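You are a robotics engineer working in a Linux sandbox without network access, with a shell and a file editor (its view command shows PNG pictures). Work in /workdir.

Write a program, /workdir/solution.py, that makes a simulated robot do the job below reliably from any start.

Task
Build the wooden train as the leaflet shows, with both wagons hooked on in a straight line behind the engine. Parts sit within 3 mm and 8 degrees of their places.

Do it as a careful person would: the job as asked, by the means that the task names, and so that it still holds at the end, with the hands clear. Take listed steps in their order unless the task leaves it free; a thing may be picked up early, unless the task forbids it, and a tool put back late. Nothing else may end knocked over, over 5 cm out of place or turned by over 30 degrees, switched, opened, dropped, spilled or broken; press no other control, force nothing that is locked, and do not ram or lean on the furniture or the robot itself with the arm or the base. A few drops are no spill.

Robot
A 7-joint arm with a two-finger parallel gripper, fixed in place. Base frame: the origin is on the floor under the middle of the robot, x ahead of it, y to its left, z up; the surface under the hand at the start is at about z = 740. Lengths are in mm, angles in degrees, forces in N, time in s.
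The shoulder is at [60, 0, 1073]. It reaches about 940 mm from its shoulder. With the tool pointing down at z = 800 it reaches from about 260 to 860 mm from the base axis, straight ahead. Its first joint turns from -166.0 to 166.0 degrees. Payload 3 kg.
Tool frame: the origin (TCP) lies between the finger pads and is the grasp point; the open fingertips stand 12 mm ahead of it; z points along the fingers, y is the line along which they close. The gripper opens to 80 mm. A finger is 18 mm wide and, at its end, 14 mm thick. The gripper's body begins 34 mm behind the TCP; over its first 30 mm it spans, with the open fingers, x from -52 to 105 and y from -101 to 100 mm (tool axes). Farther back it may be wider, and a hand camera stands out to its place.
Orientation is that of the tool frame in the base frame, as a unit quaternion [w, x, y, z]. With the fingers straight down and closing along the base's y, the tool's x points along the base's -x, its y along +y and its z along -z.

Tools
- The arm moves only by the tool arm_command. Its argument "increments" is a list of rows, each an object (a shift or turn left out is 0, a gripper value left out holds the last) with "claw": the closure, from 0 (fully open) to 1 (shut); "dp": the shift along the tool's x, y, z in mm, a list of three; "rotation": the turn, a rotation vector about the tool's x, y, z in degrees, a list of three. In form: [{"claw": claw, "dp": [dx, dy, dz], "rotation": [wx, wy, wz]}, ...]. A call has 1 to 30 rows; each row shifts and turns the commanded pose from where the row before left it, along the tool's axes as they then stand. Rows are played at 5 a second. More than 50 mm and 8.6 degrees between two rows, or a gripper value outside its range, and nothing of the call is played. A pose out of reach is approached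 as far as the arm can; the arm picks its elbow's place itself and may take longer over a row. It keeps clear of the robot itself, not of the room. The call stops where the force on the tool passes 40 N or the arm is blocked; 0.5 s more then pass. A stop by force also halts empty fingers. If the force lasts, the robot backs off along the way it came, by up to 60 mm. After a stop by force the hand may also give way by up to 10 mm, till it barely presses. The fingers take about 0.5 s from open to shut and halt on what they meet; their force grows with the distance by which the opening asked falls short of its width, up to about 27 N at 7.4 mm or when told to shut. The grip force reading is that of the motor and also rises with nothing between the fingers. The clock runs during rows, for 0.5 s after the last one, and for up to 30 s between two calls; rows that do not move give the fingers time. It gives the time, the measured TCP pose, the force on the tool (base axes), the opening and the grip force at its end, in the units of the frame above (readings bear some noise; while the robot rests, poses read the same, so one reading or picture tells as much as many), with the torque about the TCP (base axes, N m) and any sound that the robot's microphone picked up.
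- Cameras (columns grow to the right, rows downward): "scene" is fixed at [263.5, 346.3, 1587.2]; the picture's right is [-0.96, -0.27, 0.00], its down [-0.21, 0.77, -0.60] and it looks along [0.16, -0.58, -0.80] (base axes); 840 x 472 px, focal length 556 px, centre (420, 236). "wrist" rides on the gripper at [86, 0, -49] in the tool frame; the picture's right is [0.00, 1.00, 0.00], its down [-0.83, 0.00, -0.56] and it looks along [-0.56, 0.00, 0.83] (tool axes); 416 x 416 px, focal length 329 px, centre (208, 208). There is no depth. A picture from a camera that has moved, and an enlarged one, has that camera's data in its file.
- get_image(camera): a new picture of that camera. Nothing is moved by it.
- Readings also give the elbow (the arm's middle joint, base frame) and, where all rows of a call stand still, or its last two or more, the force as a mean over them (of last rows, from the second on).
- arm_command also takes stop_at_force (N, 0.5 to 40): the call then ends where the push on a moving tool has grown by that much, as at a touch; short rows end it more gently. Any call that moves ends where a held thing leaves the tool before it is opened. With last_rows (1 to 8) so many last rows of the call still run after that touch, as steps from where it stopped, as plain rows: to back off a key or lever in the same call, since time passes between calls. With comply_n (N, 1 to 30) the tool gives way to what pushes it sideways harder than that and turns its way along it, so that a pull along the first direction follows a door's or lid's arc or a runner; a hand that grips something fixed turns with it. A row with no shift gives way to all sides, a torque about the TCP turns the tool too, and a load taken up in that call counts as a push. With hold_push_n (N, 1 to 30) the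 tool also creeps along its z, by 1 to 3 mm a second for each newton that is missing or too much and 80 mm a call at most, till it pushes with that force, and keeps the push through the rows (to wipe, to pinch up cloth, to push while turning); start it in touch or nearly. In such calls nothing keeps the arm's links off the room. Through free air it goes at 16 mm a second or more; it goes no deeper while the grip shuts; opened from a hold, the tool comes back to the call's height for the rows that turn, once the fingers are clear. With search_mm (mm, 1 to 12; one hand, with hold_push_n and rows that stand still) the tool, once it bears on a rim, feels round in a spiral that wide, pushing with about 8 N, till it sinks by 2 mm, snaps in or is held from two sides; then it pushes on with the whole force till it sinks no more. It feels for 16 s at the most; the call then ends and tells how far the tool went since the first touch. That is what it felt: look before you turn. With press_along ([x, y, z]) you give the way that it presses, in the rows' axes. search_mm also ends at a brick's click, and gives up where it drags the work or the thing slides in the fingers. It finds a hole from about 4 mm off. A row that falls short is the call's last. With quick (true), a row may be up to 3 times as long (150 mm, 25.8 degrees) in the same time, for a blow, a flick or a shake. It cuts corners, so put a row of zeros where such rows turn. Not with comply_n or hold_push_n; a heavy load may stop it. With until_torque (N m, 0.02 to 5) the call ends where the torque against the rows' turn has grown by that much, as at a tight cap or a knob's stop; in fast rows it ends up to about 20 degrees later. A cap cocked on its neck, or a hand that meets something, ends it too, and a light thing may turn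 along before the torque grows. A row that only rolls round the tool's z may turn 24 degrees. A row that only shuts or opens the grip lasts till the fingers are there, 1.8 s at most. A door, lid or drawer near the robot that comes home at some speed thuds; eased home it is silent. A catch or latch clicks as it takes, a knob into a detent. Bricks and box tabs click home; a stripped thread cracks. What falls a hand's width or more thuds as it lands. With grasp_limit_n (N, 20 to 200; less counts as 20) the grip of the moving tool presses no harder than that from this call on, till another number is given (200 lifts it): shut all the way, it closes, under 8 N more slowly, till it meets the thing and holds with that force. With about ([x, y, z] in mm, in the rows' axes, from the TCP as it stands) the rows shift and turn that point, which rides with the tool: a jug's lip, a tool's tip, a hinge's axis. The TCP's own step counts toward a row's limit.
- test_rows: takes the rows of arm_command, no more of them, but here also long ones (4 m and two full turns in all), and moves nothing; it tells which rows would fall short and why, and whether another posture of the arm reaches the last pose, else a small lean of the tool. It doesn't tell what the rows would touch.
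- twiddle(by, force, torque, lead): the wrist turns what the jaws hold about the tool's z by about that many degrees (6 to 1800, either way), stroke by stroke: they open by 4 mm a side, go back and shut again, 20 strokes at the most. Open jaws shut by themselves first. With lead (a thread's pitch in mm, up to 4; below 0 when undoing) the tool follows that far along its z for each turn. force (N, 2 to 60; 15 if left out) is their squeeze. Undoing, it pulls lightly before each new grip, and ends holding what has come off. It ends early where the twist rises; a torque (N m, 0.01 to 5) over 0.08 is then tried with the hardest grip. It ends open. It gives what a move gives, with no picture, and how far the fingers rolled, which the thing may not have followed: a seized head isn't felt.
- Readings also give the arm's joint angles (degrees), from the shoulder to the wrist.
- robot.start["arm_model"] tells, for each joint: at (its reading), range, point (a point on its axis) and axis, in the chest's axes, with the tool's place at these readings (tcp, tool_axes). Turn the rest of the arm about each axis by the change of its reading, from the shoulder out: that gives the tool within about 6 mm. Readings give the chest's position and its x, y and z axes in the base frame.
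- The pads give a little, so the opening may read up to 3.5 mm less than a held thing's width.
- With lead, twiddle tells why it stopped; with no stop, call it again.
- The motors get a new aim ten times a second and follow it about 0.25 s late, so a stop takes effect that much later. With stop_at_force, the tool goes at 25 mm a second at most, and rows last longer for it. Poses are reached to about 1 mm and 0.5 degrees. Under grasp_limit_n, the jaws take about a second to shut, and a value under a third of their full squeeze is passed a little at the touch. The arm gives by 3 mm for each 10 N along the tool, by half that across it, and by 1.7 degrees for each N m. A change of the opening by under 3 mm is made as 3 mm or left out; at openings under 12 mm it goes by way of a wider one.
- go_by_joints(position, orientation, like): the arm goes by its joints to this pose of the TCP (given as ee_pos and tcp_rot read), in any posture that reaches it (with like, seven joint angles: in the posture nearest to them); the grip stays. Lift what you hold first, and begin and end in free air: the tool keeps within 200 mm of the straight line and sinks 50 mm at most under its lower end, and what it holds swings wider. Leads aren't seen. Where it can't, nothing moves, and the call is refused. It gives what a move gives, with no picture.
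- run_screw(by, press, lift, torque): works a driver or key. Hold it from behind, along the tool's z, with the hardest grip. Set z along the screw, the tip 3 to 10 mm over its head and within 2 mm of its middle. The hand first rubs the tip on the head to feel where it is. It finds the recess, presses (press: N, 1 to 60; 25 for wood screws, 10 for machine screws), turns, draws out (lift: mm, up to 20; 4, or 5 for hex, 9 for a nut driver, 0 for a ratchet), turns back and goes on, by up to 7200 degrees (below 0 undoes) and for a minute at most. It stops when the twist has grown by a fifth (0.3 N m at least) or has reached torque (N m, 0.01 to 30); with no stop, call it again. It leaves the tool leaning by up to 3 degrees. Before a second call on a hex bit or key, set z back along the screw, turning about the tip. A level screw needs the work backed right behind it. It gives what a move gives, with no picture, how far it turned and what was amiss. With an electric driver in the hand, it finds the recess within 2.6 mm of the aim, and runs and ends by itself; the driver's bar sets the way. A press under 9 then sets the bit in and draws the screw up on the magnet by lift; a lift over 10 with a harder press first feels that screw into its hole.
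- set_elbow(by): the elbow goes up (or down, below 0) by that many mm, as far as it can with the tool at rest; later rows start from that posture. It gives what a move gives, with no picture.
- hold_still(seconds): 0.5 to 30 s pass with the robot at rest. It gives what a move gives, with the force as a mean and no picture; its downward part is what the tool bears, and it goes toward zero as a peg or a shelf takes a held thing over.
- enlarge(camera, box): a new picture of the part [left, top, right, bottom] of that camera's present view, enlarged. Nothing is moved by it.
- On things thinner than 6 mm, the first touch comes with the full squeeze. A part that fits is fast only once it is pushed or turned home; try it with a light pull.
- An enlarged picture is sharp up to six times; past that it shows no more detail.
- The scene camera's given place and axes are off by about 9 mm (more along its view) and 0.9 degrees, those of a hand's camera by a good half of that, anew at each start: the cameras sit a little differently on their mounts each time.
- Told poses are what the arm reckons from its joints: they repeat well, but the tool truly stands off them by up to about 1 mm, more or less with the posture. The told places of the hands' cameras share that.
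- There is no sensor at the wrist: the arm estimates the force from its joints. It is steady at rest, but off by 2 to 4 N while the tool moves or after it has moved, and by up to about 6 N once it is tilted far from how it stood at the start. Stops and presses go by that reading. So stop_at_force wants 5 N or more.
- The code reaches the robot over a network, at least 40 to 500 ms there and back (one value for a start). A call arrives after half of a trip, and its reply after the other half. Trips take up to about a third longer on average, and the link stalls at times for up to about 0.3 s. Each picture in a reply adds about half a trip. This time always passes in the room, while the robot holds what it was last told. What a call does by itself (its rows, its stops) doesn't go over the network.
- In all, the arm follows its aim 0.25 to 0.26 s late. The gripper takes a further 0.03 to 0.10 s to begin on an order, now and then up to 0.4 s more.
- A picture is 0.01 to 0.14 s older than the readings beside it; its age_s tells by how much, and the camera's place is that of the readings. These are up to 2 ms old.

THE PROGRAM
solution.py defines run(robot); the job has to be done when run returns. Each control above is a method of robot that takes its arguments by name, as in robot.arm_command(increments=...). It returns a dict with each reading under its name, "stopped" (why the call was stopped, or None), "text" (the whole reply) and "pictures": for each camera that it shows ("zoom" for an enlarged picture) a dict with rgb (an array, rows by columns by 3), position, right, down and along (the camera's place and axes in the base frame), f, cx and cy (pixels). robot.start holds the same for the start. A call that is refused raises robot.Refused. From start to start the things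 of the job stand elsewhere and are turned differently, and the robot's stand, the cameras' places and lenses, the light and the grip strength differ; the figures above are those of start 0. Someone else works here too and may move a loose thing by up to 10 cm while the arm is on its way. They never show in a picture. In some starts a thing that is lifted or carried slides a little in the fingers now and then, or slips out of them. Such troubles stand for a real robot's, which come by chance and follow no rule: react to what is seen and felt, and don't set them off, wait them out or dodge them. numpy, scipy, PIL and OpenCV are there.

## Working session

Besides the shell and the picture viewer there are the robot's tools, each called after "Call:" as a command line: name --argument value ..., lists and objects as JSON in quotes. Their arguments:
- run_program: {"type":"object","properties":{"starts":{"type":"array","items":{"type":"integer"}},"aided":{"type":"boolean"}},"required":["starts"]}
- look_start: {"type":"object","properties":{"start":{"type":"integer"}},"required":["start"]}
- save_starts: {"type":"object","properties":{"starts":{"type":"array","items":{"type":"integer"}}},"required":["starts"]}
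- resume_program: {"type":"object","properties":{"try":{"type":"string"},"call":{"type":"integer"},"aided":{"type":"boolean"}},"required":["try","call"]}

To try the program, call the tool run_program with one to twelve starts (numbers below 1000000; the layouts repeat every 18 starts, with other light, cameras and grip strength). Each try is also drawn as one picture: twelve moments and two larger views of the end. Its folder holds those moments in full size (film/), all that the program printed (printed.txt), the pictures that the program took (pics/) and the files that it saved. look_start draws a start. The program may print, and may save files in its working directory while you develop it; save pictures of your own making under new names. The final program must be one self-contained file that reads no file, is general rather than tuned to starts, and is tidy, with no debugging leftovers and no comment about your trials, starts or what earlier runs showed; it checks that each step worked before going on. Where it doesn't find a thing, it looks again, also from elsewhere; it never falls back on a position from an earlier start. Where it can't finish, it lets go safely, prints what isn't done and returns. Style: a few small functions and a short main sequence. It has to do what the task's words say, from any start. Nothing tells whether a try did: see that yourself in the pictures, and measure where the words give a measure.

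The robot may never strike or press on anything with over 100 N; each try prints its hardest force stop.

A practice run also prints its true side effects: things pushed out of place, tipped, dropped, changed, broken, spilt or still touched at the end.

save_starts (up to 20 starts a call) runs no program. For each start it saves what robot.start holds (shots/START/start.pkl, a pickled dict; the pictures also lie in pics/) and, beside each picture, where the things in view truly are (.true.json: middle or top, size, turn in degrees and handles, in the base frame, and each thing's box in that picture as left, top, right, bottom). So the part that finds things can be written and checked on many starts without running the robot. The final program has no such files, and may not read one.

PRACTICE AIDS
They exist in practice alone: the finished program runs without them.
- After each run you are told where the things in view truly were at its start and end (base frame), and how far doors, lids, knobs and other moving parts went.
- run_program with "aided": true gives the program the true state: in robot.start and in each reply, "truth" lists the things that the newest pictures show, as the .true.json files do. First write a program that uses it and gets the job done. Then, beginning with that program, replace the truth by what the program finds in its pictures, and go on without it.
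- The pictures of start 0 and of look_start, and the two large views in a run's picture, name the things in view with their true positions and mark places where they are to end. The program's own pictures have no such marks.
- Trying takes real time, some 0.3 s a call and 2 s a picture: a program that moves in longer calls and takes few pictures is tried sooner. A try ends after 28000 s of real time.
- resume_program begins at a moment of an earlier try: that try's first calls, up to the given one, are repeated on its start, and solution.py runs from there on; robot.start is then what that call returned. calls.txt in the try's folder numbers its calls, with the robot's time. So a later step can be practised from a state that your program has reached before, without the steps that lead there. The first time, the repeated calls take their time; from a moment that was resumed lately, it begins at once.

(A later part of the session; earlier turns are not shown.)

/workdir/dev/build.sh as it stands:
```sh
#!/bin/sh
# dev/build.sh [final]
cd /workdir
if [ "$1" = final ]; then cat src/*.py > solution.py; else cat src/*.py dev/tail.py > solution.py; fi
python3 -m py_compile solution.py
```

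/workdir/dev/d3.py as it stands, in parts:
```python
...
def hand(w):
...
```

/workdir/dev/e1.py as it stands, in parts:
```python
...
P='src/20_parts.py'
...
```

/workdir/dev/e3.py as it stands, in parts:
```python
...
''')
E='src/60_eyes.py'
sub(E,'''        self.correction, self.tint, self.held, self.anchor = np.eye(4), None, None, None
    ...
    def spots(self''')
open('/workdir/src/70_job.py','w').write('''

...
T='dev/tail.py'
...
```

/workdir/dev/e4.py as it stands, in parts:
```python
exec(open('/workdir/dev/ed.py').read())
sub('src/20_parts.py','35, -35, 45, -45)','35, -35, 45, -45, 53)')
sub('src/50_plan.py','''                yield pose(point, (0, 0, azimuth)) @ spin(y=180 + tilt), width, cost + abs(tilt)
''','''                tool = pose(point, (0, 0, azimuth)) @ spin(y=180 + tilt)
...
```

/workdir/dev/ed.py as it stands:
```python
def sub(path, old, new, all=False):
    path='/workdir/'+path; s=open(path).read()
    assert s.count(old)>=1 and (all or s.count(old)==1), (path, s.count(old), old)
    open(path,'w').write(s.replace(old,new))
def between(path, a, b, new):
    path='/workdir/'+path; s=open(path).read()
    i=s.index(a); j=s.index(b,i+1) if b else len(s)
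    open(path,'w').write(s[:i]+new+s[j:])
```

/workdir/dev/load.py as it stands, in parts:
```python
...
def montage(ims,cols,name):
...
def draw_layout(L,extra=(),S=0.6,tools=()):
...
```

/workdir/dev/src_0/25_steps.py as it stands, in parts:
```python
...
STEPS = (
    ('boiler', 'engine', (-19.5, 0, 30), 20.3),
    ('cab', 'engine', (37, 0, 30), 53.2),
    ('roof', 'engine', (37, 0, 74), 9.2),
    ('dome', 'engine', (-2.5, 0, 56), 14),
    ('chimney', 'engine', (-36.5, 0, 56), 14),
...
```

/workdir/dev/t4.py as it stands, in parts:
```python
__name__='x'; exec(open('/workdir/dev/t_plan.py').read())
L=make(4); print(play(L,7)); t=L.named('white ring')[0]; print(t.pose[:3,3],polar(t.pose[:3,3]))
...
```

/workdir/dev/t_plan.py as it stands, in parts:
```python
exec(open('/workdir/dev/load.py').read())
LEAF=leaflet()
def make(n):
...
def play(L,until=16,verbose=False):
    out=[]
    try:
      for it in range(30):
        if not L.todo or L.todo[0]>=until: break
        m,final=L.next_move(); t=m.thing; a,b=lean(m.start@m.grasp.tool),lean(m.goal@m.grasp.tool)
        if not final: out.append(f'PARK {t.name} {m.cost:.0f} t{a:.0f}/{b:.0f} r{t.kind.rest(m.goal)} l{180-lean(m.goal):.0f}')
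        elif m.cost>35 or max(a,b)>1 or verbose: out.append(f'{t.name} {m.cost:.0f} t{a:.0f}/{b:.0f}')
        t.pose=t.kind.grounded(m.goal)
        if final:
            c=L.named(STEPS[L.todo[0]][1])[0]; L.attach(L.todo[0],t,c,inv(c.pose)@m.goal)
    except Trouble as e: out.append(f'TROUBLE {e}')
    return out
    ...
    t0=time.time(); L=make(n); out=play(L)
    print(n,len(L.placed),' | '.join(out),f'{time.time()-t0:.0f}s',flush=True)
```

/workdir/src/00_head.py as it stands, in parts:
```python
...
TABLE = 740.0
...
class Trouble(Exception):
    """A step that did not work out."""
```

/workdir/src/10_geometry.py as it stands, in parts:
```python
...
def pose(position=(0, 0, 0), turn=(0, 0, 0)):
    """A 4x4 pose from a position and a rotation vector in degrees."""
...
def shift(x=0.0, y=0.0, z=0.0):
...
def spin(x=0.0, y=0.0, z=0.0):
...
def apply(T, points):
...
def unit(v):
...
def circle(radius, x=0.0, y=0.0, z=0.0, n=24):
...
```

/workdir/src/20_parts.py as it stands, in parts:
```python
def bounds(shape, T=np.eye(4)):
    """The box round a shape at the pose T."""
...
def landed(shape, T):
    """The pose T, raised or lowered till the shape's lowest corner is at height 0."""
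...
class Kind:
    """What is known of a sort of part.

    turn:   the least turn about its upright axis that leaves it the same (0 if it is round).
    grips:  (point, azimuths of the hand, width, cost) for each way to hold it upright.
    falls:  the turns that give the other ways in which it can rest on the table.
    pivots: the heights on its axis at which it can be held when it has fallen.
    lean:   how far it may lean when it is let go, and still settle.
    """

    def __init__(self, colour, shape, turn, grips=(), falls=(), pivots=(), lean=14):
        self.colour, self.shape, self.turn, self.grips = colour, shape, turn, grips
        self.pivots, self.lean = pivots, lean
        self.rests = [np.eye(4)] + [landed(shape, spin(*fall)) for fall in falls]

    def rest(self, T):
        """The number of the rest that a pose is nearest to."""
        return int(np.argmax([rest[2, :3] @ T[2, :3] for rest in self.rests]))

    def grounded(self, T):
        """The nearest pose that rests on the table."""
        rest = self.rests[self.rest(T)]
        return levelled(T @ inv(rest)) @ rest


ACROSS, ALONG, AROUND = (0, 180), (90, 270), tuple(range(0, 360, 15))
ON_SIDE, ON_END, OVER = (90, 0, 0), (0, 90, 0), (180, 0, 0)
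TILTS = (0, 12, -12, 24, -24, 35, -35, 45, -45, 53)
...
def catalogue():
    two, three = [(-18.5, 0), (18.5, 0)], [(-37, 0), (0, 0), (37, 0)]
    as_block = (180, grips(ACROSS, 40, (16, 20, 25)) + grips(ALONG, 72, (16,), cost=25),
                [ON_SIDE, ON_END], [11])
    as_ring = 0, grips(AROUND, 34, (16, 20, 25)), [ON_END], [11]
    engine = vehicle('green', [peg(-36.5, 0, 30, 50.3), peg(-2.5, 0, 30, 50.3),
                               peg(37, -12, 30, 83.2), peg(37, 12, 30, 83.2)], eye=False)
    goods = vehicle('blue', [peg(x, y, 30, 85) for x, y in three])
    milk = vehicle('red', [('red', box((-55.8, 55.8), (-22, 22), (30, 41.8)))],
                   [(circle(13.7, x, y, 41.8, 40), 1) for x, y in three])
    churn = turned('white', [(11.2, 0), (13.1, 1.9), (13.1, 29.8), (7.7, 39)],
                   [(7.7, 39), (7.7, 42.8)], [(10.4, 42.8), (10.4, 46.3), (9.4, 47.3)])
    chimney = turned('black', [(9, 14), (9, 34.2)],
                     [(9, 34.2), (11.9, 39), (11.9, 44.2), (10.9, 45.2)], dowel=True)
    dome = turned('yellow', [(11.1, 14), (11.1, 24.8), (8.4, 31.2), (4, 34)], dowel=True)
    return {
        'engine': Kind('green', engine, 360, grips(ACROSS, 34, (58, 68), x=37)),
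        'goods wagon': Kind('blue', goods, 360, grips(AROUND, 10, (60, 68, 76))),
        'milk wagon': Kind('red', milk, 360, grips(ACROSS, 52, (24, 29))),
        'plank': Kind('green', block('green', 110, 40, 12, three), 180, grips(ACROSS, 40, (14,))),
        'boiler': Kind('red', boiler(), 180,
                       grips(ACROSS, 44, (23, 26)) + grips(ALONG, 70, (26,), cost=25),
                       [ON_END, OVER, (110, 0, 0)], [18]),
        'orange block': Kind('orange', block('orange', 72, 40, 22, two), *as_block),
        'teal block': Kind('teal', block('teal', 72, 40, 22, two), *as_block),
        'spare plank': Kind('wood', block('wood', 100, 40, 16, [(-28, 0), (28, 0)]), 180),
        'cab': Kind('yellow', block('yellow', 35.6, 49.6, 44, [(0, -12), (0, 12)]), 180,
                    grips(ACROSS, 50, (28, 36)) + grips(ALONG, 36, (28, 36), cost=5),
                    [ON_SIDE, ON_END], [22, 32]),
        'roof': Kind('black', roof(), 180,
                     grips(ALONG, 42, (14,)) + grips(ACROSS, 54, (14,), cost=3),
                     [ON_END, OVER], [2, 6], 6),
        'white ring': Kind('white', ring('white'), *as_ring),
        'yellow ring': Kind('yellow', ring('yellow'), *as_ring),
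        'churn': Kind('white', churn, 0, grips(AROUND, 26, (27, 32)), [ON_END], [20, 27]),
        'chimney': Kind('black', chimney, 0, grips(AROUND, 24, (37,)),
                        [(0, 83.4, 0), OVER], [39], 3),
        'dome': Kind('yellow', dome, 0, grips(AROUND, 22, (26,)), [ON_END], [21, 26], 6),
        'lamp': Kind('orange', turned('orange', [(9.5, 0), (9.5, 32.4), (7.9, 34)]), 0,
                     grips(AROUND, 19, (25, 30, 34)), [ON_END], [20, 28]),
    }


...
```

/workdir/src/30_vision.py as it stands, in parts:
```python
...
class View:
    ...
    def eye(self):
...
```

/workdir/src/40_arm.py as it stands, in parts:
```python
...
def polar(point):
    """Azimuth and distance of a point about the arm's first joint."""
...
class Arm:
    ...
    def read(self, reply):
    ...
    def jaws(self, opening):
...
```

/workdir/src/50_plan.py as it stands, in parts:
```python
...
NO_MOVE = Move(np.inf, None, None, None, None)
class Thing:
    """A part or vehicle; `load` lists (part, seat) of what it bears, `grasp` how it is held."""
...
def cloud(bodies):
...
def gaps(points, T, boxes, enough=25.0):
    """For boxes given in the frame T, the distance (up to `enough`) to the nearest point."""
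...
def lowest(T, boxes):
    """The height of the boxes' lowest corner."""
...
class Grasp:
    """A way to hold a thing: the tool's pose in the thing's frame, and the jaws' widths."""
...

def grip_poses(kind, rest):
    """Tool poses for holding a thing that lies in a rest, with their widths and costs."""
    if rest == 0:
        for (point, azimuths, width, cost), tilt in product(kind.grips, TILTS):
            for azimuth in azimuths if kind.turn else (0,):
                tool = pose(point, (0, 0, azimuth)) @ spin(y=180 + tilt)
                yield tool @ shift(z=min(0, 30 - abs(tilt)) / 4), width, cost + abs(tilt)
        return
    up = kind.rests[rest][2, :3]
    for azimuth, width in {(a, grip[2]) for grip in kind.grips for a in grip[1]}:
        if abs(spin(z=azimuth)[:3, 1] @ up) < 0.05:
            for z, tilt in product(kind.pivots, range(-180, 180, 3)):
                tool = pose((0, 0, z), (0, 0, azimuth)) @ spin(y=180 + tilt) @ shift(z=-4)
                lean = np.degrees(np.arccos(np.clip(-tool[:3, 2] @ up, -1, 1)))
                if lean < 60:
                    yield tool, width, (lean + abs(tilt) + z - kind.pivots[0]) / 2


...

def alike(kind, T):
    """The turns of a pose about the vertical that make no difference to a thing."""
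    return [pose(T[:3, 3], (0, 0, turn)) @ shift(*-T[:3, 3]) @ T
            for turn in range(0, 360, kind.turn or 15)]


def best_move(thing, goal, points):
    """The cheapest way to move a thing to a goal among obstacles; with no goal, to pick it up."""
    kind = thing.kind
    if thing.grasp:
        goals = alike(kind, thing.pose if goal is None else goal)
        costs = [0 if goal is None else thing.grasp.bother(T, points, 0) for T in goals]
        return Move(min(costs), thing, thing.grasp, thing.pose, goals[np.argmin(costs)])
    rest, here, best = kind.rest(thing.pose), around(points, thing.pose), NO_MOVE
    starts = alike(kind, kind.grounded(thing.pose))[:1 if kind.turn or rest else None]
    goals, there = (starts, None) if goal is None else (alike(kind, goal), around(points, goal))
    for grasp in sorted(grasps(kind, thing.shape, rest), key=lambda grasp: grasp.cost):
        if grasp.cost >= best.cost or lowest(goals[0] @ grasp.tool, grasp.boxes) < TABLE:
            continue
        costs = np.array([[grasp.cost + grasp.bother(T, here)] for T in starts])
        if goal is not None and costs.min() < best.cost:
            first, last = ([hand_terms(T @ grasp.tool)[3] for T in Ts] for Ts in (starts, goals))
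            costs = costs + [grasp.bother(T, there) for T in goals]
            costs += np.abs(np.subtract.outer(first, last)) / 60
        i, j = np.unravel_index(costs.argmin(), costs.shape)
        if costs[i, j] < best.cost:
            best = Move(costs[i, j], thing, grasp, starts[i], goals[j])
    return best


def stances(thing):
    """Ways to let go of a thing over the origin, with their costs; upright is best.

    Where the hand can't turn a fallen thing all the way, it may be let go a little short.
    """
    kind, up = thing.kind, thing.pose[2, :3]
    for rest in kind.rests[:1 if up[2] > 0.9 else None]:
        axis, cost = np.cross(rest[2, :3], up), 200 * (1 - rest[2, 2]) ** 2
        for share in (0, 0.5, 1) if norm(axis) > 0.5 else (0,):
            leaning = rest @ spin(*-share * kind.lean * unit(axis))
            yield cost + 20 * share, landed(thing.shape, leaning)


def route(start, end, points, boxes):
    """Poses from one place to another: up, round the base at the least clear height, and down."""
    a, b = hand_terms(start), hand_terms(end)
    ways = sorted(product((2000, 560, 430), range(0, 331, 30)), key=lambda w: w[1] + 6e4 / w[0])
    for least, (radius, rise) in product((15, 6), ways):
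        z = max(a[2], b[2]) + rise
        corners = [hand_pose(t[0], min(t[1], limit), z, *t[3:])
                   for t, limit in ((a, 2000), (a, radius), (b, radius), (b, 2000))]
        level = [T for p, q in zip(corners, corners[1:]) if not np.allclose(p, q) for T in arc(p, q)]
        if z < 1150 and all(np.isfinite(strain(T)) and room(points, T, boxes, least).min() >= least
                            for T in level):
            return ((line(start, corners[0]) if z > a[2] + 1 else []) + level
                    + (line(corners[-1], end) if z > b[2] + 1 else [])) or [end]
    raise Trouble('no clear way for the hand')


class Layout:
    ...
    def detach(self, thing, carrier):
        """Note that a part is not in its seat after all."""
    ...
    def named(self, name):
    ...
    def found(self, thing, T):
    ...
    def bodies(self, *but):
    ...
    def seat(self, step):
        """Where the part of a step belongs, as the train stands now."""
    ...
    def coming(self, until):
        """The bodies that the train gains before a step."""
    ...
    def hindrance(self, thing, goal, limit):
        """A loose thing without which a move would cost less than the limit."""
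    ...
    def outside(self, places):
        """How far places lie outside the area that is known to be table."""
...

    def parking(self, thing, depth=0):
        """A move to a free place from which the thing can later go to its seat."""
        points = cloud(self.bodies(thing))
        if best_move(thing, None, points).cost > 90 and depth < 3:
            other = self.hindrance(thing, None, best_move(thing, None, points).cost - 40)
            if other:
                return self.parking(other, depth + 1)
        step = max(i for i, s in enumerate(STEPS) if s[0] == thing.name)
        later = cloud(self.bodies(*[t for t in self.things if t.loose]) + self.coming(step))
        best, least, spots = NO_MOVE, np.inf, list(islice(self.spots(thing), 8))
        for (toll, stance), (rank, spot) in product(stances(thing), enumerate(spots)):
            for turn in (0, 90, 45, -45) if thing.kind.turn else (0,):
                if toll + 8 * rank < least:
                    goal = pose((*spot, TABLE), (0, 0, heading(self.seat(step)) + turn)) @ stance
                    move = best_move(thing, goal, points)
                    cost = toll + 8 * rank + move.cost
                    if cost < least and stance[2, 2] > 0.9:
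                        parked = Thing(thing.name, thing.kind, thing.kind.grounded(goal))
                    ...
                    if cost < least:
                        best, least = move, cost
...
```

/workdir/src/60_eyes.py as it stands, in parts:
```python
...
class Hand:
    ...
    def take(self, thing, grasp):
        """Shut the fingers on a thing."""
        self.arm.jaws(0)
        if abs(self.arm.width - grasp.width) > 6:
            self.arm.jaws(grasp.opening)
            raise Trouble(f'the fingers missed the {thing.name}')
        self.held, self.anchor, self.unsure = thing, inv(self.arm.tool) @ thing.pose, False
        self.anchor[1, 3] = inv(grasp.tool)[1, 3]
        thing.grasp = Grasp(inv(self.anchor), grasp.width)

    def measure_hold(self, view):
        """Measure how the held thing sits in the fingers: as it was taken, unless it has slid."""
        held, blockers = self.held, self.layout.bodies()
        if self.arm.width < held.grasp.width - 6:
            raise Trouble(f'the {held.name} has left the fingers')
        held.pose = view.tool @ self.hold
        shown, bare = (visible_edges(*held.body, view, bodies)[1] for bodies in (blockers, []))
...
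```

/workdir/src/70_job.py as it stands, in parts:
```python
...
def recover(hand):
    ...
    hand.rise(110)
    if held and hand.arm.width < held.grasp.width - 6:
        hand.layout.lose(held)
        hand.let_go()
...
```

```bash
cd /workdir; kill -- -$(cat /tmp/bash_jobs.1000/371902657fb9/pid); cat > dev/e5.py <<'EOF'
exec(open('/workdir/dev/ed.py').read())
L='src/50_plan.py'
between(L,'def alike(','def best_move','''def alike(kind, T):
    """The turns of a pose about the vertical that make no difference to a thing."""
    return [pose(T[:3, 3], (0, 0, turn)) @ shift(*-T[:3, 3]) @ T
            for turn in range(0, 360, 360 if kind.rest(T) else kind.turn or 15)]


''')
sub(L,"    starts = alike(kind, kind.grounded(thing.pose))[:1 if kind.turn or rest else None]\n","    starts = alike(kind, kind.grounded(thing.pose))[:1 if kind.turn else None]\n")
s=open('/workdir/'+L).read(); s=s[:s.index("    def parking(")]+'''    def sequel(self, thing, goal, points):
        """The cost of what comes after putting a thing down: seating it, or else raising it."""
        parked = Thing(thing.name, thing.kind, thing.kind.grounded(goal))
        if thing.kind.rest(goal) == 0:
            step = max(i for i, s in enumerate(STEPS) if s[0] == thing.name)
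            later = cloud(self.bodies(*[t for t in self.things if t.loose]) + self.coming(step))
            return min(100, best_move(parked, self.seat(step), later).cost)
        place = pose((*goal[:2, 3], TABLE), (0, 0, polar(goal[:3, 3])[0]))
        return min(best_move(parked, place @ spin(z=turn) @ stance, points).cost
                   for _, stance in stances(parked) if stance[2, 2] > parked.pose[2, 2] + 0.3
                   for turn in turns(thing.kind, stance))

    def parking(self, thing, depth=0):
        """A move to a free place from which the thing can later go to its seat."""
        points = cloud(self.bodies(thing))
        if best_move(thing, None, points).cost > 90 and depth < 3:
            other = self.hindrance(thing, None, best_move(thing, None, points).cost - 40)
            if other:
                return self.parking(other, depth + 1)
        best, least, spots = NO_MOVE, np.inf, list(islice(self.spots(thing), 8))
        choices = [(toll + 12 * rank, pose((*spot, TABLE), (0, 0, polar(spot)[0] + turn)) @ stance)
                   for (toll, stance), (rank, spot) in product(stances(thing), enumerate(spots))
                   for turn in turns(thing.kind, stance)]
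        for toll, goal in sorted(choices, key=lambda choice: choice[0]):
            move = best_move(thing, goal, points) if toll + 70 < least else NO_MOVE
            if toll + move.cost < least:
                cost = toll + move.cost + self.sequel(thing, move.goal, points)
                if cost < least:
                    best, least = move, cost
        if best is NO_MOVE:
            raise Trouble(f'no way to move the {thing.name}')
        return best
'''
open('/workdir/'+L,'w').write(s)
sub(L,'def route(','''def turns(kind, stance):
    """The headings worth trying for a thing that is put down in a stance."""
    return range(0, 360 if kind.rest(stance) else max(kind.turn, 1), 45)


def route(''')
EOF
python3 dev/e5.py; cat > dev/t_fall.py <<'EOF'
__name__='x'; exec(open('/workdir/dev/t_plan.py').read())
ims=[]
for n,name,rest,until in eval(sys.argv[2]):
    rng=np.random.default_rng([int(sys.argv[1]),n,rest]); step=[s[0] for s in STEPS].index(name); L=make(n); play(L,max(until,step)); t0=time.time()
    if until>step:
        t=L.placed[step]; L.detach(t,L.named(STEPS[step][1])[0]); L.found(t,np.eye(4))
    t=L.named(name)[0]; P=cloud(L.bodies(t)); c=L.named('engine')[0].pose[:2,3]
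    while True:
        p=c+rng.normal(0,130,2); t.pose=pose((*p,740),(0,0,rng.uniform(0,360)))@shift(*-apply(t.kind.rests[rest],t.shape.centre)[:2])@t.kind.rests[rest]
        if cKDTree(P[:,:2]).query(cloud([t.body])[:,:2])[0].min()>3 and L.outside(p[None])[0]<20: break
    im=draw_layout(L); cv2.circle(im,(int(350-(p[1]-L.area.points.mean(0)[1])*.6),int(300-(p[0]-L.area.points.mean(0)[0])*.6)),22,(255,0,255))
    spots=len(list(islice(L.spots(t),8))); pk=best_move(t,None,P).cost
    out=play(L,step+1 if name!='churn' else 15,True)
    print(n,name,rest,round(polar(p)[1]),f'spots {spots} pick {pk:.0f}',' | '.join(out[:6]),f'{time.time()-t0:.0f}s',flush=True)
    if 'TROUBLE' in out[-1]: ims.append(im[100:500,50:650])
if ims: montage(ims,min(2,len(ims)),f'dev/f{sys.argv[1]}.png')
EOF
sed -i 's/for it in range(30):/for it in range(30 if not verbose else 6):/' dev/t_plan.py
(timeout 500 python3 dev/t_fall.py 1 "[(n,'dome',1,5) for n in (0,1,2,3,5,6,7,9)]+[(9,'cab',1,0),(9,'cab',2,0)]") > dev/o1 2>&1 & timeout 500 python3 dev/t_fall.py 2 "[(n,'chimney',1,0) for n in (0,1,2,3,5,6,7,9)]+[(9,'chimney',2,0),(9,'orange block',1,0),(9,'white ring',1,0),(9,'lamp',1,0)]" > dev/o2 2>&1; wait; cat dev/o1 dev/o2
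```

```text
0 dome 1 395 spots 8 pick 45 PARK dome 48 t24/60 r0 l6 | dome 34 t0/0 3s
1 dome 1 385 spots 8 pick 48 PARK dome 66 t24/60 r0 l6 | dome 35 t0/0 4s
2 dome 1 684 spots 8 pick inf PARK teal block 1 t0/0 r0 l0 | PARK dome 51 t3/3 r1 l90 | PARK dome 57 t24/60 r0 l6 | dome 35 t0/0 9s
3 dome 1 449 spots 8 pick inf TROUBLE no way to move the dome 12s
5 dome 1 388 spots 8 pick 45 PARK dome 45 t33/33 r1 l90 | PARK dome 56 t24/60 r0 l6 | dome 61 t12/12 7s
6 dome 1 755 spots 8 pick inf TROUBLE no way to move the dome 12s
7 dome 1 510 spots 8 pick 45 PARK dome 47 t0/0 r1 l90 | PARK dome 56 t24/60 r0 l6 | dome 35 t0/0 8s
9 dome 1 588 spots 8 pick 52 PARK dome 53 t24/60 r0 l6 | dome 35 t0/0 3s
9 cab 1 588 spots 8 pick 52 PARK cab 52 t3/3 r1 l90 | PARK cab 63 t60/30 r0 l0 | cab 2 t0/0 17s
9 cab 2 547 spots 8 pick inf TROUBLE no way to move the cab 14s
0 chimney 1 470 spots 8 pick inf PARK yellow ring 12 t12/12 r0 l0 | chimney 61 t50/33 2s
1 chimney 1 545 spots 8 pick inf TROUBLE no way to move the chimney 9s
2 chimney 1 309 spots 8 pick 48 chimney 69 t29/54 1s
3 chimney 1 324 spots 8 pick 42 chimney 54 t50/33 1s
5 chimney 1 535 spots 8 pick inf TROUBLE no way to move the chimney 7s
6 chimney 1 657 spots 8 pick 72 PARK chimney 75 t25/25 r1 l83 | chimney 46 t17/66 8s
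7 chimney 1 703 spots 8 pick 42 chimney 45 t17/66 1s
9 chimney 1 542 spots 8 pick inf TROUBLE no way to move the chimney 8s
9 chimney 2 449 spots 8 pick 90 TROUBLE no way to move the chimney 5s
9 orange block 1 500 spots 8 pick 45 PARK orange block 48 t60/23 r0 l7 | orange block 29 t0/0 1s
9 white ring 1 542 spots 8 pick inf TROUBLE no way to move the white ring 11s
9 lamp 1 542 spots 8 pick inf TROUBLE no way to move the lamp 17s
```

View /workdir/dev/f2.png

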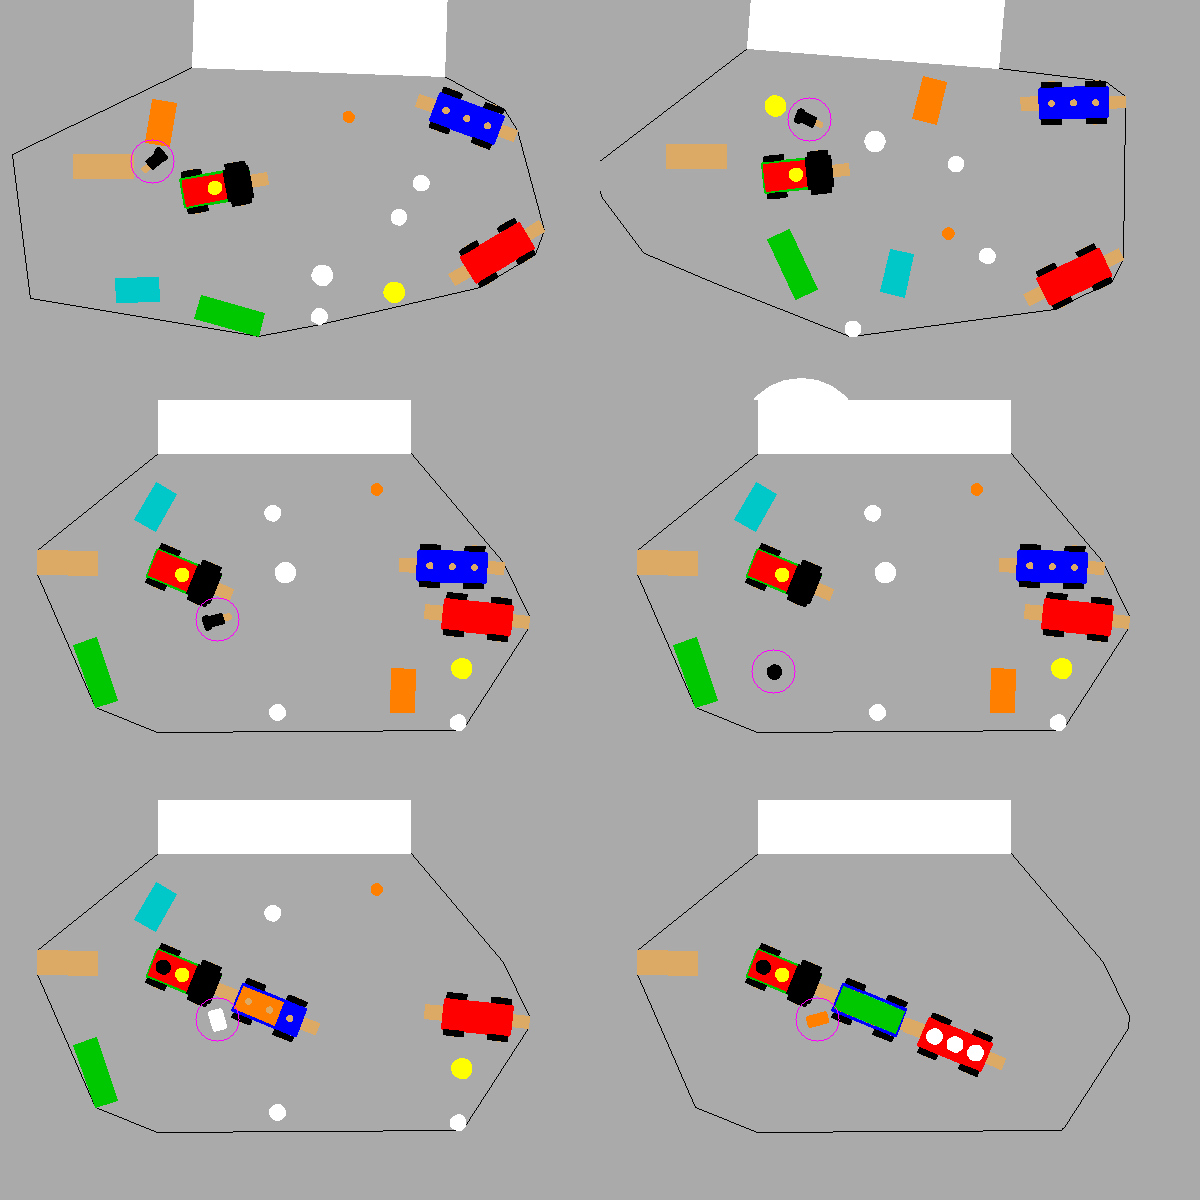

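```bash
cd /workdir; cat > dev/e6.py <<'EOF'
exec(open('/workdir/dev/ed.py').read())
P='src/20_parts.py'
between(P,'    turn:   the least','    def rest(self','''    turn:  the least turn about its upright axis that leaves it the same (0 if it is round).
    grips: (point, azimuths of the hand, width, cost) for each way to hold it upright.
    falls: (turn, heights on its axis at which to hold it) for each other way it can rest.
    lean:  how far it may lean when it is let go, and still settle upright.
    """

    def __init__(self, colour, shape, turn, grips=(), falls=(), lean=14):
        self.colour, self.shape, self.turn, self.grips = colour, shape, turn, grips
        self.falls, self.lean = falls, lean
        self.rests = [np.eye(4)] + [landed(shape, spin(*fall)) for fall, _ in falls]

''')
sub(P,"[ON_SIDE, ON_END], [11])","[(ON_SIDE, [11]), (ON_END, [11])])")
sub(P,"[ON_END], [11]\n","[(ON_END, [11])]\n")
sub(P,"[ON_END, OVER, (110, 0, 0)], [18])","[(ON_END, [18]), (OVER, [18])])")
sub(P,"[ON_SIDE, ON_END], [22, 32])","[(ON_SIDE, [22, 32]), (ON_END, [22, 32])])")
sub(P,"[ON_END, OVER], [2, 6], 6)","[(ON_END, [7]), (OVER, [2])])")
sub(P,"[ON_END], [20, 27])","[(ON_END, [20, 27])])")
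sub(P,"[(0, 83.4, 0), OVER], [39], 3)","[((0, 83.4, 0), [39]), (OVER, [24])], 3)")
sub(P,"[ON_END], [21, 26], 6)","[(ON_END, [21, 26])], 6)")
sub(P,"[ON_END], [20, 28])","[(ON_END, [20, 28])])")
L='src/50_plan.py'
between(L,'def grip_poses(','def alike(','''def upright_grasps(kind):
    for (point, azimuths, width, cost), tilt in product(kind.grips, TILTS):
        for azimuth in azimuths if kind.turn else (0,):
            tool = pose(point, (0, 0, azimuth)) @ spin(y=180 + tilt)
            yield Grasp(tool @ shift(z=min(0, 30 - abs(tilt)) / 4), width, cost + abs(tilt))


def fallen_grasps(kind, rest):
    """Grasps by which a fallen thing can be raised, and rough ones to get it out of a corner."""
    lying, heights = kind.rests[rest], kind.falls[rest - 1][1]
    for azimuth, width in sorted({(a, grip[2]) for grip in kind.grips for a in grip[1]}):
        if abs(spin(z=azimuth)[:3, 1] @ lying[2, :3]) < 0.05:
            for z, tilt in product(heights, range(-180, 180, 3)):
                tool = pose((0, 0, z), (0, 0, azimuth)) @ spin(y=180 + tilt) @ shift(z=-4)
                lean = np.degrees(np.arccos(np.clip(-(lying @ tool)[2, 2], -1, 1)))
                if lean < 60:
                    yield Grasp(tool, width, (lean + abs(tilt) + z - heights[0]) / 2)
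    for azimuth, tilt in product(AROUND, (0, 20, -20)):
        low, high = bounds(kind.shape, spin(z=-azimuth) @ lying)[0]
        middle = (*(low + high)[:2] / 2, max(14, high[2] - 22))
        if high[1] - low[1] < 70:
            tool = inv(lying) @ spin(z=azimuth) @ pose(middle, (0, 180 + tilt, 0))
            yield Grasp(tool, high[1] - low[1], 100 + abs(tilt))


@lru_cache(maxsize=None)
def grasps(kind, shape, rest):
    """The ways to hold a thing that lies in a rest, with the hand clear of it and of the table."""
    found, lying = [], kind.rests[rest]
    for grasp in fallen_grasps(kind, rest) if rest else upright_grasps(kind):
        lack = max(0, 2 - lowest(lying @ grasp.tool, grasp.boxes))
        grasp.tool = shift(*lack * lying[2, :3]) @ grasp.tool
        if lack < 4 and gaps(shape.skin, grasp.tool, grasp.boxes, 2).min() > 1.5:
            found.append(grasp)
    return found


''')
sub(L,"            leaning = rest @ spin(*-share * kind.lean * unit(axis))\n","            leaning = rest @ spin(*-share * (kind.lean if rest[2, 2] > 0.9 else 14) * unit(axis))\n")
sub(L,'''        if best_move(thing, None, points).cost > 90 and depth < 3:
            other = self.hindrance(thing, None, best_move(thing, None, points).cost - 40)
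''','''        lifting = best_move(thing, None, points).cost
        if lifting > 90 and depth < 3:
            other = self.hindrance(thing, None, lifting - 40)
''')
E='src/60_eyes.py'
between(E,"        self.arm.jaws(0)\n","    def measure_hold",'''        self.arm.jaws(0)
        width = self.arm.width
        if not 4 < width < grasp.width + 6:
            self.arm.jaws(grasp.opening)
            raise Trouble(f'the fingers missed the {thing.name}')
        self.held, self.anchor, self.unsure = thing, inv(self.arm.tool) @ thing.pose, False
        self.anchor[1, 3] = inv(grasp.tool)[1, 3]
        thing.grasp = Grasp(inv(self.anchor), grasp.width if width > grasp.width - 5 else width)

    @property
    def dropped(self):
        return self.held and self.arm.width < 0.6 * self.held.grasp.width

''')
sub(E,"        if self.arm.width < held.grasp.width - 6:\n","        if self.dropped:\n")
sub('src/70_job.py',"    if held and hand.arm.width < held.grasp.width - 6:\n","    if hand.dropped:\n")
EOF
python3 dev/e6.py
(timeout 500 python3 dev/t_fall.py 1 "[(n,'dome',1,5) for n in (3,6,10,11,12)]+[(9,'cab',2,0),(1,'roof',2,0),(1,'boiler',2,0)]") > dev/o1 2>&1 & timeout 500 python3 dev/t_fall.py 2 "[(n,'chimney',1,0) for n in (1,5,9,10,11,12)]+[(9,'chimney',2,0),(9,'white ring',1,0),(9,'lamp',1,0),(2,'churn',1,0)]" > dev/o2 2>&1; wait; cat dev/o1 dev/o2
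```

```text
3 dome 1 449 spots 8 pick 100 PARK dome 100 t0/0 r1 l90 | PARK dome 48 t24/60 r0 l6 | dome 35 t0/0 19s
6 dome 1 755 spots 8 pick inf TROUBLE no way to move the dome 20s
10 dome 1 415 spots 8 pick 50 PARK dome 69 t15/15 r1 l90 | PARK dome 54 t24/60 r0 l6 | dome 34 t0/0 10s
11 dome 1 413 spots 8 pick 45 PARK dome 47 t18/18 r1 l90 | PARK dome 60 t24/60 r0 l6 | dome 34 t0/0 10s
12 dome 1 597 spots 8 pick 116 PARK dome 131 t20/20 r1 l90 | PARK dome 50 t24/60 r0 l6 | dome 35 t0/0 25s
9 cab 2 547 spots 8 pick 100 PARK cab 101 t0/0 r2 l90 | cab 54 t27/63 26s
1 roof 2 555 spots 8 pick 90 PARK roof 91 t30/30 r2 l180 | PARK roof 90 t54/29 r1 l97 | roof 52 t48/42 41s
1 boiler 2 555 spots 8 pick 90 PARK boiler 107 t30/60 r1 l90 | PARK boiler 49 t60/23 r0 l7 | boiler 7 t0/0 11s
1 chimney 1 545 spots 8 pick inf PARK orange block 0 t0/0 r0 l0 | PARK chimney 108 t0/0 r1 l83 | chimney 46 t20/63 15s
5 chimney 1 535 spots 8 pick 147 PARK yellow ring 7 t0/0 r0 l0 | PARK chimney 106 t0/0 r1 l83 | chimney 54 t17/66 22s
9 chimney 1 542 spots 8 pick inf TROUBLE no way to move the chimney 16s
10 chimney 1 433 spots 8 pick 42 chimney 42 t20/63 1s
11 chimney 1 590 spots 8 pick 78 PARK chimney 81 t31/31 r1 l83 | chimney 52 t50/33 16s
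12 chimney 1 542 spots 8 pick 42 chimney 44 t17/66 1s
9 chimney 2 449 spots 8 pick 90 PARK chimney 93 t60/23 r1 l97 | chimney 51 t17/66 7s
9 white ring 1 542 spots 8 pick inf TROUBLE no way to move the white ring 21s
9 lamp 1 542 spots 8 pick inf TROUBLE no way to move the lamp 32s
2 churn 1 309 spots 8 pick 49 churn 10 t0/0 | churn 10 t0/0 | PARK churn 133 t20/57 r0 l14 | churn 32 t12/12 4s
```

```bash
cd /workdir; sed -i 's/product(AROUND, (0, 20, -20))/product(AROUND, (0, 20, -20, 42))/' src/50_plan.py; dev/build.sh
```

```text
(no output)
```

Call:
run_program --starts '[8,13,14,15]'

```text
start 8: the program ran to its end; ended at 1002 s after 549 calls; force stops 0; side effects: none; picture: runs/053_start8/film.png
truly, at the start (base frame, mm): toy engine middle [510.0, -129.0, 787.0], turned -92.0 degrees; red boiler block middle [398.0, 8.0, 760.0], turned -143.0 degrees; black chimney middle [598.0, 173.0, 762.0], turned -175.0 degrees; yellow steam dome middle [477.0, 67.0, 757.0], turned 82.0 degrees; yellow cab block middle [639.0, -99.0, 762.0], turned 92.0 degrees; black cab roof middle [638.0, 47.0, 748.0], turned 84.0 degrees; goods wagon middle [515.0, -529.0, 788.0], turned -129.0 degrees; orange long block middle [564.0, -265.0, 751.0], turned -141.0 degrees; white round block middle [610.0, -175.0, 751.0], turned 113.0 degrees; teal long block middle [291.0, -218.0, 751.0], turned 32.0 degrees; yellow round block middle [513.0, -357.0, 751.0], turned 35.0 degrees; green plank middle [368.0, -107.0, 746.0], turned 135.0 degrees; milk wagon middle [356.0, -455.0, 767.0], turned -73.0 degrees; toy milk churn middle [394.0, -236.0, 763.0], turned -85.0 degrees; toy milk churn middle [268.0, -507.0, 763.0], turned 61.0 degrees; toy milk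 churn middle [643.0, -354.0, 763.0], turned 2.0 degrees
truly, at the end (base frame, mm): toy engine middle [511.0, -128.0, 787.0], turned -92.0 degrees; red boiler block middle [512.0, -94.0, 790.0], turned -94.0 degrees; black chimney middle [515.0, -77.0, 818.0], turned -112.0 degrees; yellow steam dome middle [510.0, -111.0, 813.0], turned -25.0 degrees; yellow cab block middle [511.0, -151.0, 792.0], turned 88.0 degrees; black cab roof middle [511.0, -151.0, 821.0], turned 88.0 degrees; goods wagon middle [507.0, -268.0, 788.0], turned -92.0 degrees; orange long block middle [508.0, -250.0, 781.0], turned 88.0 degrees; white round block middle [506.0, -305.0, 781.0], turned 60.0 degrees; teal long block middle [507.0, -287.0, 803.0], turned -92.0 degrees; yellow round block middle [509.0, -232.0, 803.0], turned 45.0 degrees; green plank middle [508.0, -268.0, 820.0], turned 88.0 degrees; milk wagon middle [502.0, -423.0, 767.0], turned -92.0 degrees; toy milk churn middle [502.0, -424.0, 793.0], turned -29.0 degrees; toy milk churn middle [502.0, -461.0, 793.0], turned 90.0 degrees; toy milk churn middle [504.0, -387.0, 793.0], turned -14.0 degrees
done 16 real 968 cpu 76 ['1:something is in the way', '4:not in its seat: chimney', '5:the engine is not where it was', '16:the engine is not where it was', '16:the engine is not where it was', '16:the engine is not where it was']

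start 13: the program ran to its end; ended at 757 s after 498 calls; force stops 0; side effects: none; picture: runs/053_start13/film.png
truly, at the start (base frame, mm): toy engine middle [546.0, 402.0, 787.0], turned -41.0 degrees; red boiler block middle [418.0, 465.0, 760.0], turned 121.0 degrees; black chimney middle [595.0, 474.0, 762.0], turned -76.0 degrees; yellow steam dome middle [322.0, 631.0, 757.0], turned 115.0 degrees; yellow cab block middle [560.0, 571.0, 762.0], turned 168.0 degrees; black cab roof middle [454.0, 291.0, 748.0], turned 175.0 degrees; goods wagon middle [875.0, 118.0, 788.0], turned -50.0 degrees; orange long block middle [245.0, 354.0, 751.0], turned -149.0 degrees; white round block middle [363.0, 359.0, 751.0], turned -49.0 degrees; teal long block middle [756.0, 300.0, 751.0], turned -111.0 degrees; yellow round block middle [486.0, 106.0, 751.0], turned 60.0 degrees; green plank middle [234.0, 525.0, 746.0], turned -71.0 degrees; milk wagon middle [759.0, 107.0, 767.0], turned -43.0 degrees; toy milk churn middle [619.0, 33.0, 763.0], turned 165.0 degrees; toy milk churn middle [735.0, 26.0, 763.0], turned 54.0 degrees; toy milk churn middle [619.0, 259.0, 763.0], turned 114.0 degrees
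truly, at the end (base frame, mm): toy engine middle [548.0, 401.0, 787.0], turned -42.0 degrees; red boiler block middle [523.0, 424.0, 790.0], turned 138.0 degrees; black chimney middle [511.0, 438.0, 818.0], turned -148.0 degrees; yellow steam dome middle [537.0, 409.0, 824.0], turned 89.0 degrees; yellow cab block middle [565.0, 387.0, 792.0], turned 138.0 degrees; black cab roof middle [565.0, 386.0, 821.0], turned 139.0 degrees; goods wagon middle [654.0, 310.0, 788.0], turned -41.0 degrees; orange long block middle [641.0, 322.0, 781.0], turned -41.0 degrees; white round block middle [683.0, 285.0, 781.0], turned -78.0 degrees; teal long block middle [668.0, 298.0, 803.0], turned 139.0 degrees; green plank middle [654.0, 310.0, 820.0], turned 139.0 degrees; milk wagon middle [771.0, 208.0, 767.0], turned -41.0 degrees; toy milk churn middle [619.0, 33.0, 763.0], turned 165.0 degrees; toy milk churn middle [771.0, 209.0, 793.0], turned 79.0 degrees; toy milk churn middle [743.0, 233.0, 793.0], turned 121.0 degrees; milk wagon front wheel middle [743.0, 232.0, 757.0], turned to 9.5 degrees (shut 0.0, open 360.0)
truly, parts that move: milk wagon front wheel turns from 0 (shut) to 360 (open) degrees: 9.5 at the start, 9.5 to 9.5 on the way, 9.5 at the end
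done 14 real 770 cpu 51 ['0:the boiler is not where it was', '2:the arm stopped: stopped in row 4: the held thing ', '5:the churn is not where it was', '10:something is in the way', '14:the churn is not where it was', '14:the churn is not where it was']

start 14: the program ran to its end; ended at 389 s after 189 calls; force stops 0; side effects: ft dome is still touched; picture: runs/053_start14/film.png
truly, at the start (base frame, mm): toy engine middle [455.0, 467.0, 787.0], turned -41.0 degrees; red boiler block middle [158.0, 596.0, 760.0], turned -140.0 degrees; black chimney middle [256.0, 713.0, 762.0], turned -18.0 degrees; yellow steam dome middle [384.0, 541.0, 757.0], turned -140.0 degrees; yellow cab block middle [314.0, 554.0, 762.0], turned 26.0 degrees; black cab roof middle [341.0, 461.0, 748.0], turned 32.0 degrees; goods wagon middle [722.0, 156.0, 788.0], turned -40.0 degrees; orange long block middle [492.0, 548.0, 751.0], turned -54.0 degrees; white round block middle [209.0, 521.0, 751.0], turned -169.0 degrees; teal long block middle [391.0, 352.0, 751.0], turned 162.0 degrees; yellow round block middle [596.0, 524.0, 751.0], turned -149.0 degrees; green plank middle [285.0, 329.0, 746.0], turned -41.0 degrees; milk wagon middle [605.0, 46.0, 767.0], turned -70.0 degrees; toy milk churn middle [521.0, 246.0, 763.0], turned -137.0 degrees; toy milk churn middle [457.0, 245.0, 763.0], turned 129.0 degrees; toy milk churn middle [499.0, 152.0, 763.0], turned -88.0 degrees
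truly, at the end (base frame, mm): toy engine middle [453.0, 467.0, 787.0], turned -41.0 degrees; red boiler block middle [428.0, 489.0, 790.0], turned 138.0 degrees; black chimney middle [256.0, 713.0, 762.0], turned -18.0 degrees; yellow steam dome middle [216.0, 521.0, 983.0], turned 85.0 degrees; black cab roof middle [470.0, 452.0, 821.0], turned 138.0 degrees; goods wagon middle [722.0, 156.0, 788.0], turned -40.0 degrees; orange long block middle [493.0, 549.0, 751.0], turned -56.0 degrees; white round block middle [209.0, 521.0, 751.0], turned -169.0 degrees; teal long block middle [391.0, 352.0, 751.0], turned 162.0 degrees; green plank middle [285.0, 329.0, 746.0], turned -41.0 degrees; milk wagon middle [605.0, 46.0, 767.0], turned -70.0 degrees; toy milk churn middle [521.0, 246.0, 763.0], turned -137.0 degrees; toy milk churn middle [457.0, 245.0, 763.0], turned 129.0 degrees; toy milk churn middle [499.0, 152.0, 763.0], turned -88.0 degrees; orange tail lamp middle [548.0, 378.0, 757.0], turned 118.0 degrees; peg holder middle [328.0, 647.0, 748.0], turned -45.0 degrees
done 3 real 421 cpu 42 ['3:not in its seat: dome', '3:no clear way for the hand', '3:no clear way for the hand', '3:no clear way for the hand', '3:no clear way for the hand', '3:no clear way for the hand']

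start 15: the program ran to its end; ended at 216 s after 115 calls; force stops 0; side effects: none; picture: runs/053_start15/film.png
truly, at the start (base frame, mm): toy engine middle [405.0, 414.0, 787.0], turned -29.0 degrees; red boiler block middle [228.0, 387.0, 760.0], turned 63.0 degrees; black chimney middle [457.0, 564.0, 762.0], turned -165.0 degrees; yellow steam dome middle [248.0, 501.0, 757.0], turned 44.0 degrees; yellow cab block middle [433.0, 218.0, 762.0], turned 97.0 degrees; black cab roof middle [347.0, 334.0, 748.0], turned -93.0 degrees; goods wagon middle [758.0, 166.0, 788.0], turned -67.0 degrees; orange long block middle [587.0, 417.0, 751.0], turned 51.0 degrees; white round block middle [490.0, 14.0, 751.0], turned -149.0 degrees; teal long block middle [540.0, 232.0, 751.0], turned 110.0 degrees; yellow round block middle [425.0, 96.0, 751.0], turned -171.0 degrees; green plank middle [298.0, 253.0, 746.0], turned -48.0 degrees; milk wagon middle [671.0, 46.0, 767.0], turned -41.0 degrees; toy milk churn middle [384.0, 159.0, 763.0], turned -139.0 degrees; toy milk churn middle [616.0, 326.0, 763.0], turned -96.0 degrees; toy milk churn middle [507.0, 157.0, 763.0], turned -146.0 degrees
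truly, at the end (base frame, mm): toy engine middle [393.0, 418.0, 787.0], turned -25.0 degrees; red boiler block middle [362.0, 432.0, 790.0], turned -25.0 degrees; black chimney middle [457.0, 564.0, 762.0], turned -165.0 degrees; yellow steam dome middle [330.0, 672.0, 751.0], turned -32.0 degrees; yellow cab block middle [413.0, 409.0, 792.0], turned 154.0 degrees; black cab roof middle [414.0, 408.0, 821.0], turned -27.0 degrees; goods wagon middle [758.0, 166.0, 788.0], turned -67.0 degrees; orange long block middle [587.0, 417.0, 751.0], turned 51.0 degrees; white round block middle [490.0, 14.0, 751.0], turned -149.0 degrees; teal long block middle [540.0, 232.0, 751.0], turned 110.0 degrees; yellow round block middle [425.0, 96.0, 751.0], turned -171.0 degrees; green plank middle [298.0, 253.0, 746.0], turned -48.0 degrees; milk wagon middle [671.0, 46.0, 767.0], turned -41.0 degrees; toy milk churn middle [384.0, 159.0, 763.0], turned -139.0 degrees; toy milk churn middle [616.0, 326.0, 763.0], turned -96.0 degrees; toy milk churn middle [507.0, 157.0, 763.0], turned -146.0 degrees
CRASH ^^^^^^^^^^^^^^
  File "solution.py", line 675, in guesses
    patch = cv2.resize(np.dstack(maps), None, fx=zoom, fy=zoom, interpolation=cv2.INTER_AREA)
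cv2.error: OpenCV(4.12.0) /io/opencv/modules/imgproc/src/resize.cpp:4045: error: (-215:Assertion failed) func != 0 && cn <= 4 in function 'resize'


done 4 real 238 cpu 24 ['4:the engine is not where it was']
```

```bash
cd /workdir; cat > dev/l.sh <<'EOF'
#!/bin/sh
# l.sh RUN [from [to]] : condensed log
awk -v a=${2:-0} -v b=${3:-99999} '{n=substr($1,2)+0; if (n>=a && n<=b || substr($1,1,1)!="[") print}' /workdir/runs/$1/log.txt | sed 's/\.0\([],]\)/\1/g; s/-0\([],]\)/0/g; s/, /,/g; s/np.float64//g; s/  */ /g' | cut -c1-${W:-170}
EOF
chmod +x dev/l.sh; for s in 8 13 14 15; do echo == $s; dev/l.sh 053_start$s | grep -E "MOVE|TROUBLE|lowered|LOST|FINAL|strangers" | sed 's/ grip.*from/ from/' | cut -c1-125 | awk '/MOVE/{printf "%s %s %s %s c%s; ", $1,$4,$5,($0~/PARK/?"PARK":""),$(NF-4); next} {print}' | grep -vE "^\[[0-9]+ t[0-9]+\] lowered True" | grep -E "TROUBLE|LOST|FINAL|strangers|False|dome|chimney"; done
```

```text
== 8
[52 1 cab PARK cfrom; [64 t116] strangers [[543,-115,750]]
[64 t116] TROUBLE something is in the way v28 [0.83] [0.95]
[119 3 dome  cfrom; [131 t229] strangers [[789,243,750]]
[138 4 chimney  cfrom; [142 t244] strangers [[652,387,750],[449,421,750]]
[150 t256] strangers [[796,275,750]]
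[164 t283] TROUBLE not in its seat: chimney v66 [0.22,0.17] [0.79]
[171 t298] LOST white ring
[183 4 chimney PARK c129; [198 t378] lowered True chimney [1.3,-0.7,0.5,-0.3,-0.2,0.1]
[201 4 chimney  c53; [212 t401] strangers [[1055,147,750],[834,283,750],[877,593,750],[653,524,750],[979,407,750],[733,740,750],[24905,62204,750],
[219 t410] TROUBLE the engine is not where it was v89 [0.38] [0.86]
[264 5 goods  cfrom; [268 t494] strangers [[934,-638,750]]
[283 6 orange  c[-3,565,765,0; [287 t524] strangers [[824,-100,750]]
[437 14 churn  cfrom; [442 t768] strangers [[39,-556,750],[156,-782,750]]
[498 t876] TROUBLE the engine is not where it was v192 [0.44] [0.84]
[524 t944] TROUBLE the engine is not where it was v204 [0.44] [0.84]
[549 t1002] TROUBLE the engine is not where it was v216 [0.47] [0.84]
== 13
[34 0 boiler  c8; [39 t68] TROUBLE the boiler is not where it was v19 [0.04] [0.03]
[47 t84] LOST boiler
[90 2 roof  cfrom; [94 t158] strangers [[254,228,750]]
[101 t167] TROUBLE the arm stopped: stopped in row 4: the held thing left the tool; the commanded pose is now the measured on
[101 t167] LOST roof
[137 3 dome  cfrom; [153 t255] lowered True dome [0.6,-0.9,-0.1,0.1,0.1,0]
[156 4 chimney  c[42,716,777,167,0; [172 t280] lowered True chimney [0.8,-0.3,0.9,0.5,0 0.3]
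[202 5 churn PARK c0; [207 t334] TROUBLE the churn is not where it was v82 [0.89] [0.44]
[273 6 orange  cfrom; [285 t448] strangers [[673,501,750],[658,549,750]]
[292 7 white  c[50,471,765,115,0; [304 t477] strangers [[677,497,750],[657,573,750]]
[348 10 plank  cfrom; [360 t563] strangers [[673,500,750],[661,542,750]]
[360 t563] TROUBLE something is in the way v139 [0.82] [0.88]
[414 11 milk  cfrom; [426 t660] strangers [[687,487,750]]
[477 14 churn  cfrom; [484 t732] TROUBLE the churn is not where it was v186 [0.83] [0.36]
[492 14 churn  cfrom; [497 t754] TROUBLE the churn is not where it was v191 [0.86] [0.35]
== 14
[36 0 boiler  c[81,605,766,140,0; [39 t75] strangers [[128,355,750]]
[92 3 dome  c72; [109 t195] lowered True dome [1.2,0.5,-0.2,0.1,-0.2,-0.3]
[120 t220] TROUBLE not in its seat: dome v48 [0.04,0.05] [0.8]
[134 3 dome PARK c54; [150 t294] lowered True dome [-0.3,-0.2,0.1,-0.3,-0.1,0
[153 3 dome  c97; [158 t312] strangers [[195,975,750],[819,1684,750],[208,1644,750]]
[164 t321] TROUBLE no clear way for the hand v64 [0.29,0.22] [0.89]
[171 t338] TROUBLE no clear way for the hand v67 [0.89,0.9] [0,0]
[177 t355] TROUBLE no clear way for the hand v70 [0.91,0.9] [0,0]
[183 t372] TROUBLE no clear way for the hand v73 [0.93,0.91] [0,0]
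[189 t388] TROUBLE no clear way for the hand v76 [0.93,0.89] [0,0]
== 15
[90 3 dome  c[70,536,766,110,0; [105 t194] lowered True dome [1.7,-0.4,-0.1,-0.1,-0.3,-0.2]
[108 t198] TROUBLE the engine is not where it was v46 [0.14] [0.54]
[115 t216] LOST engine
```

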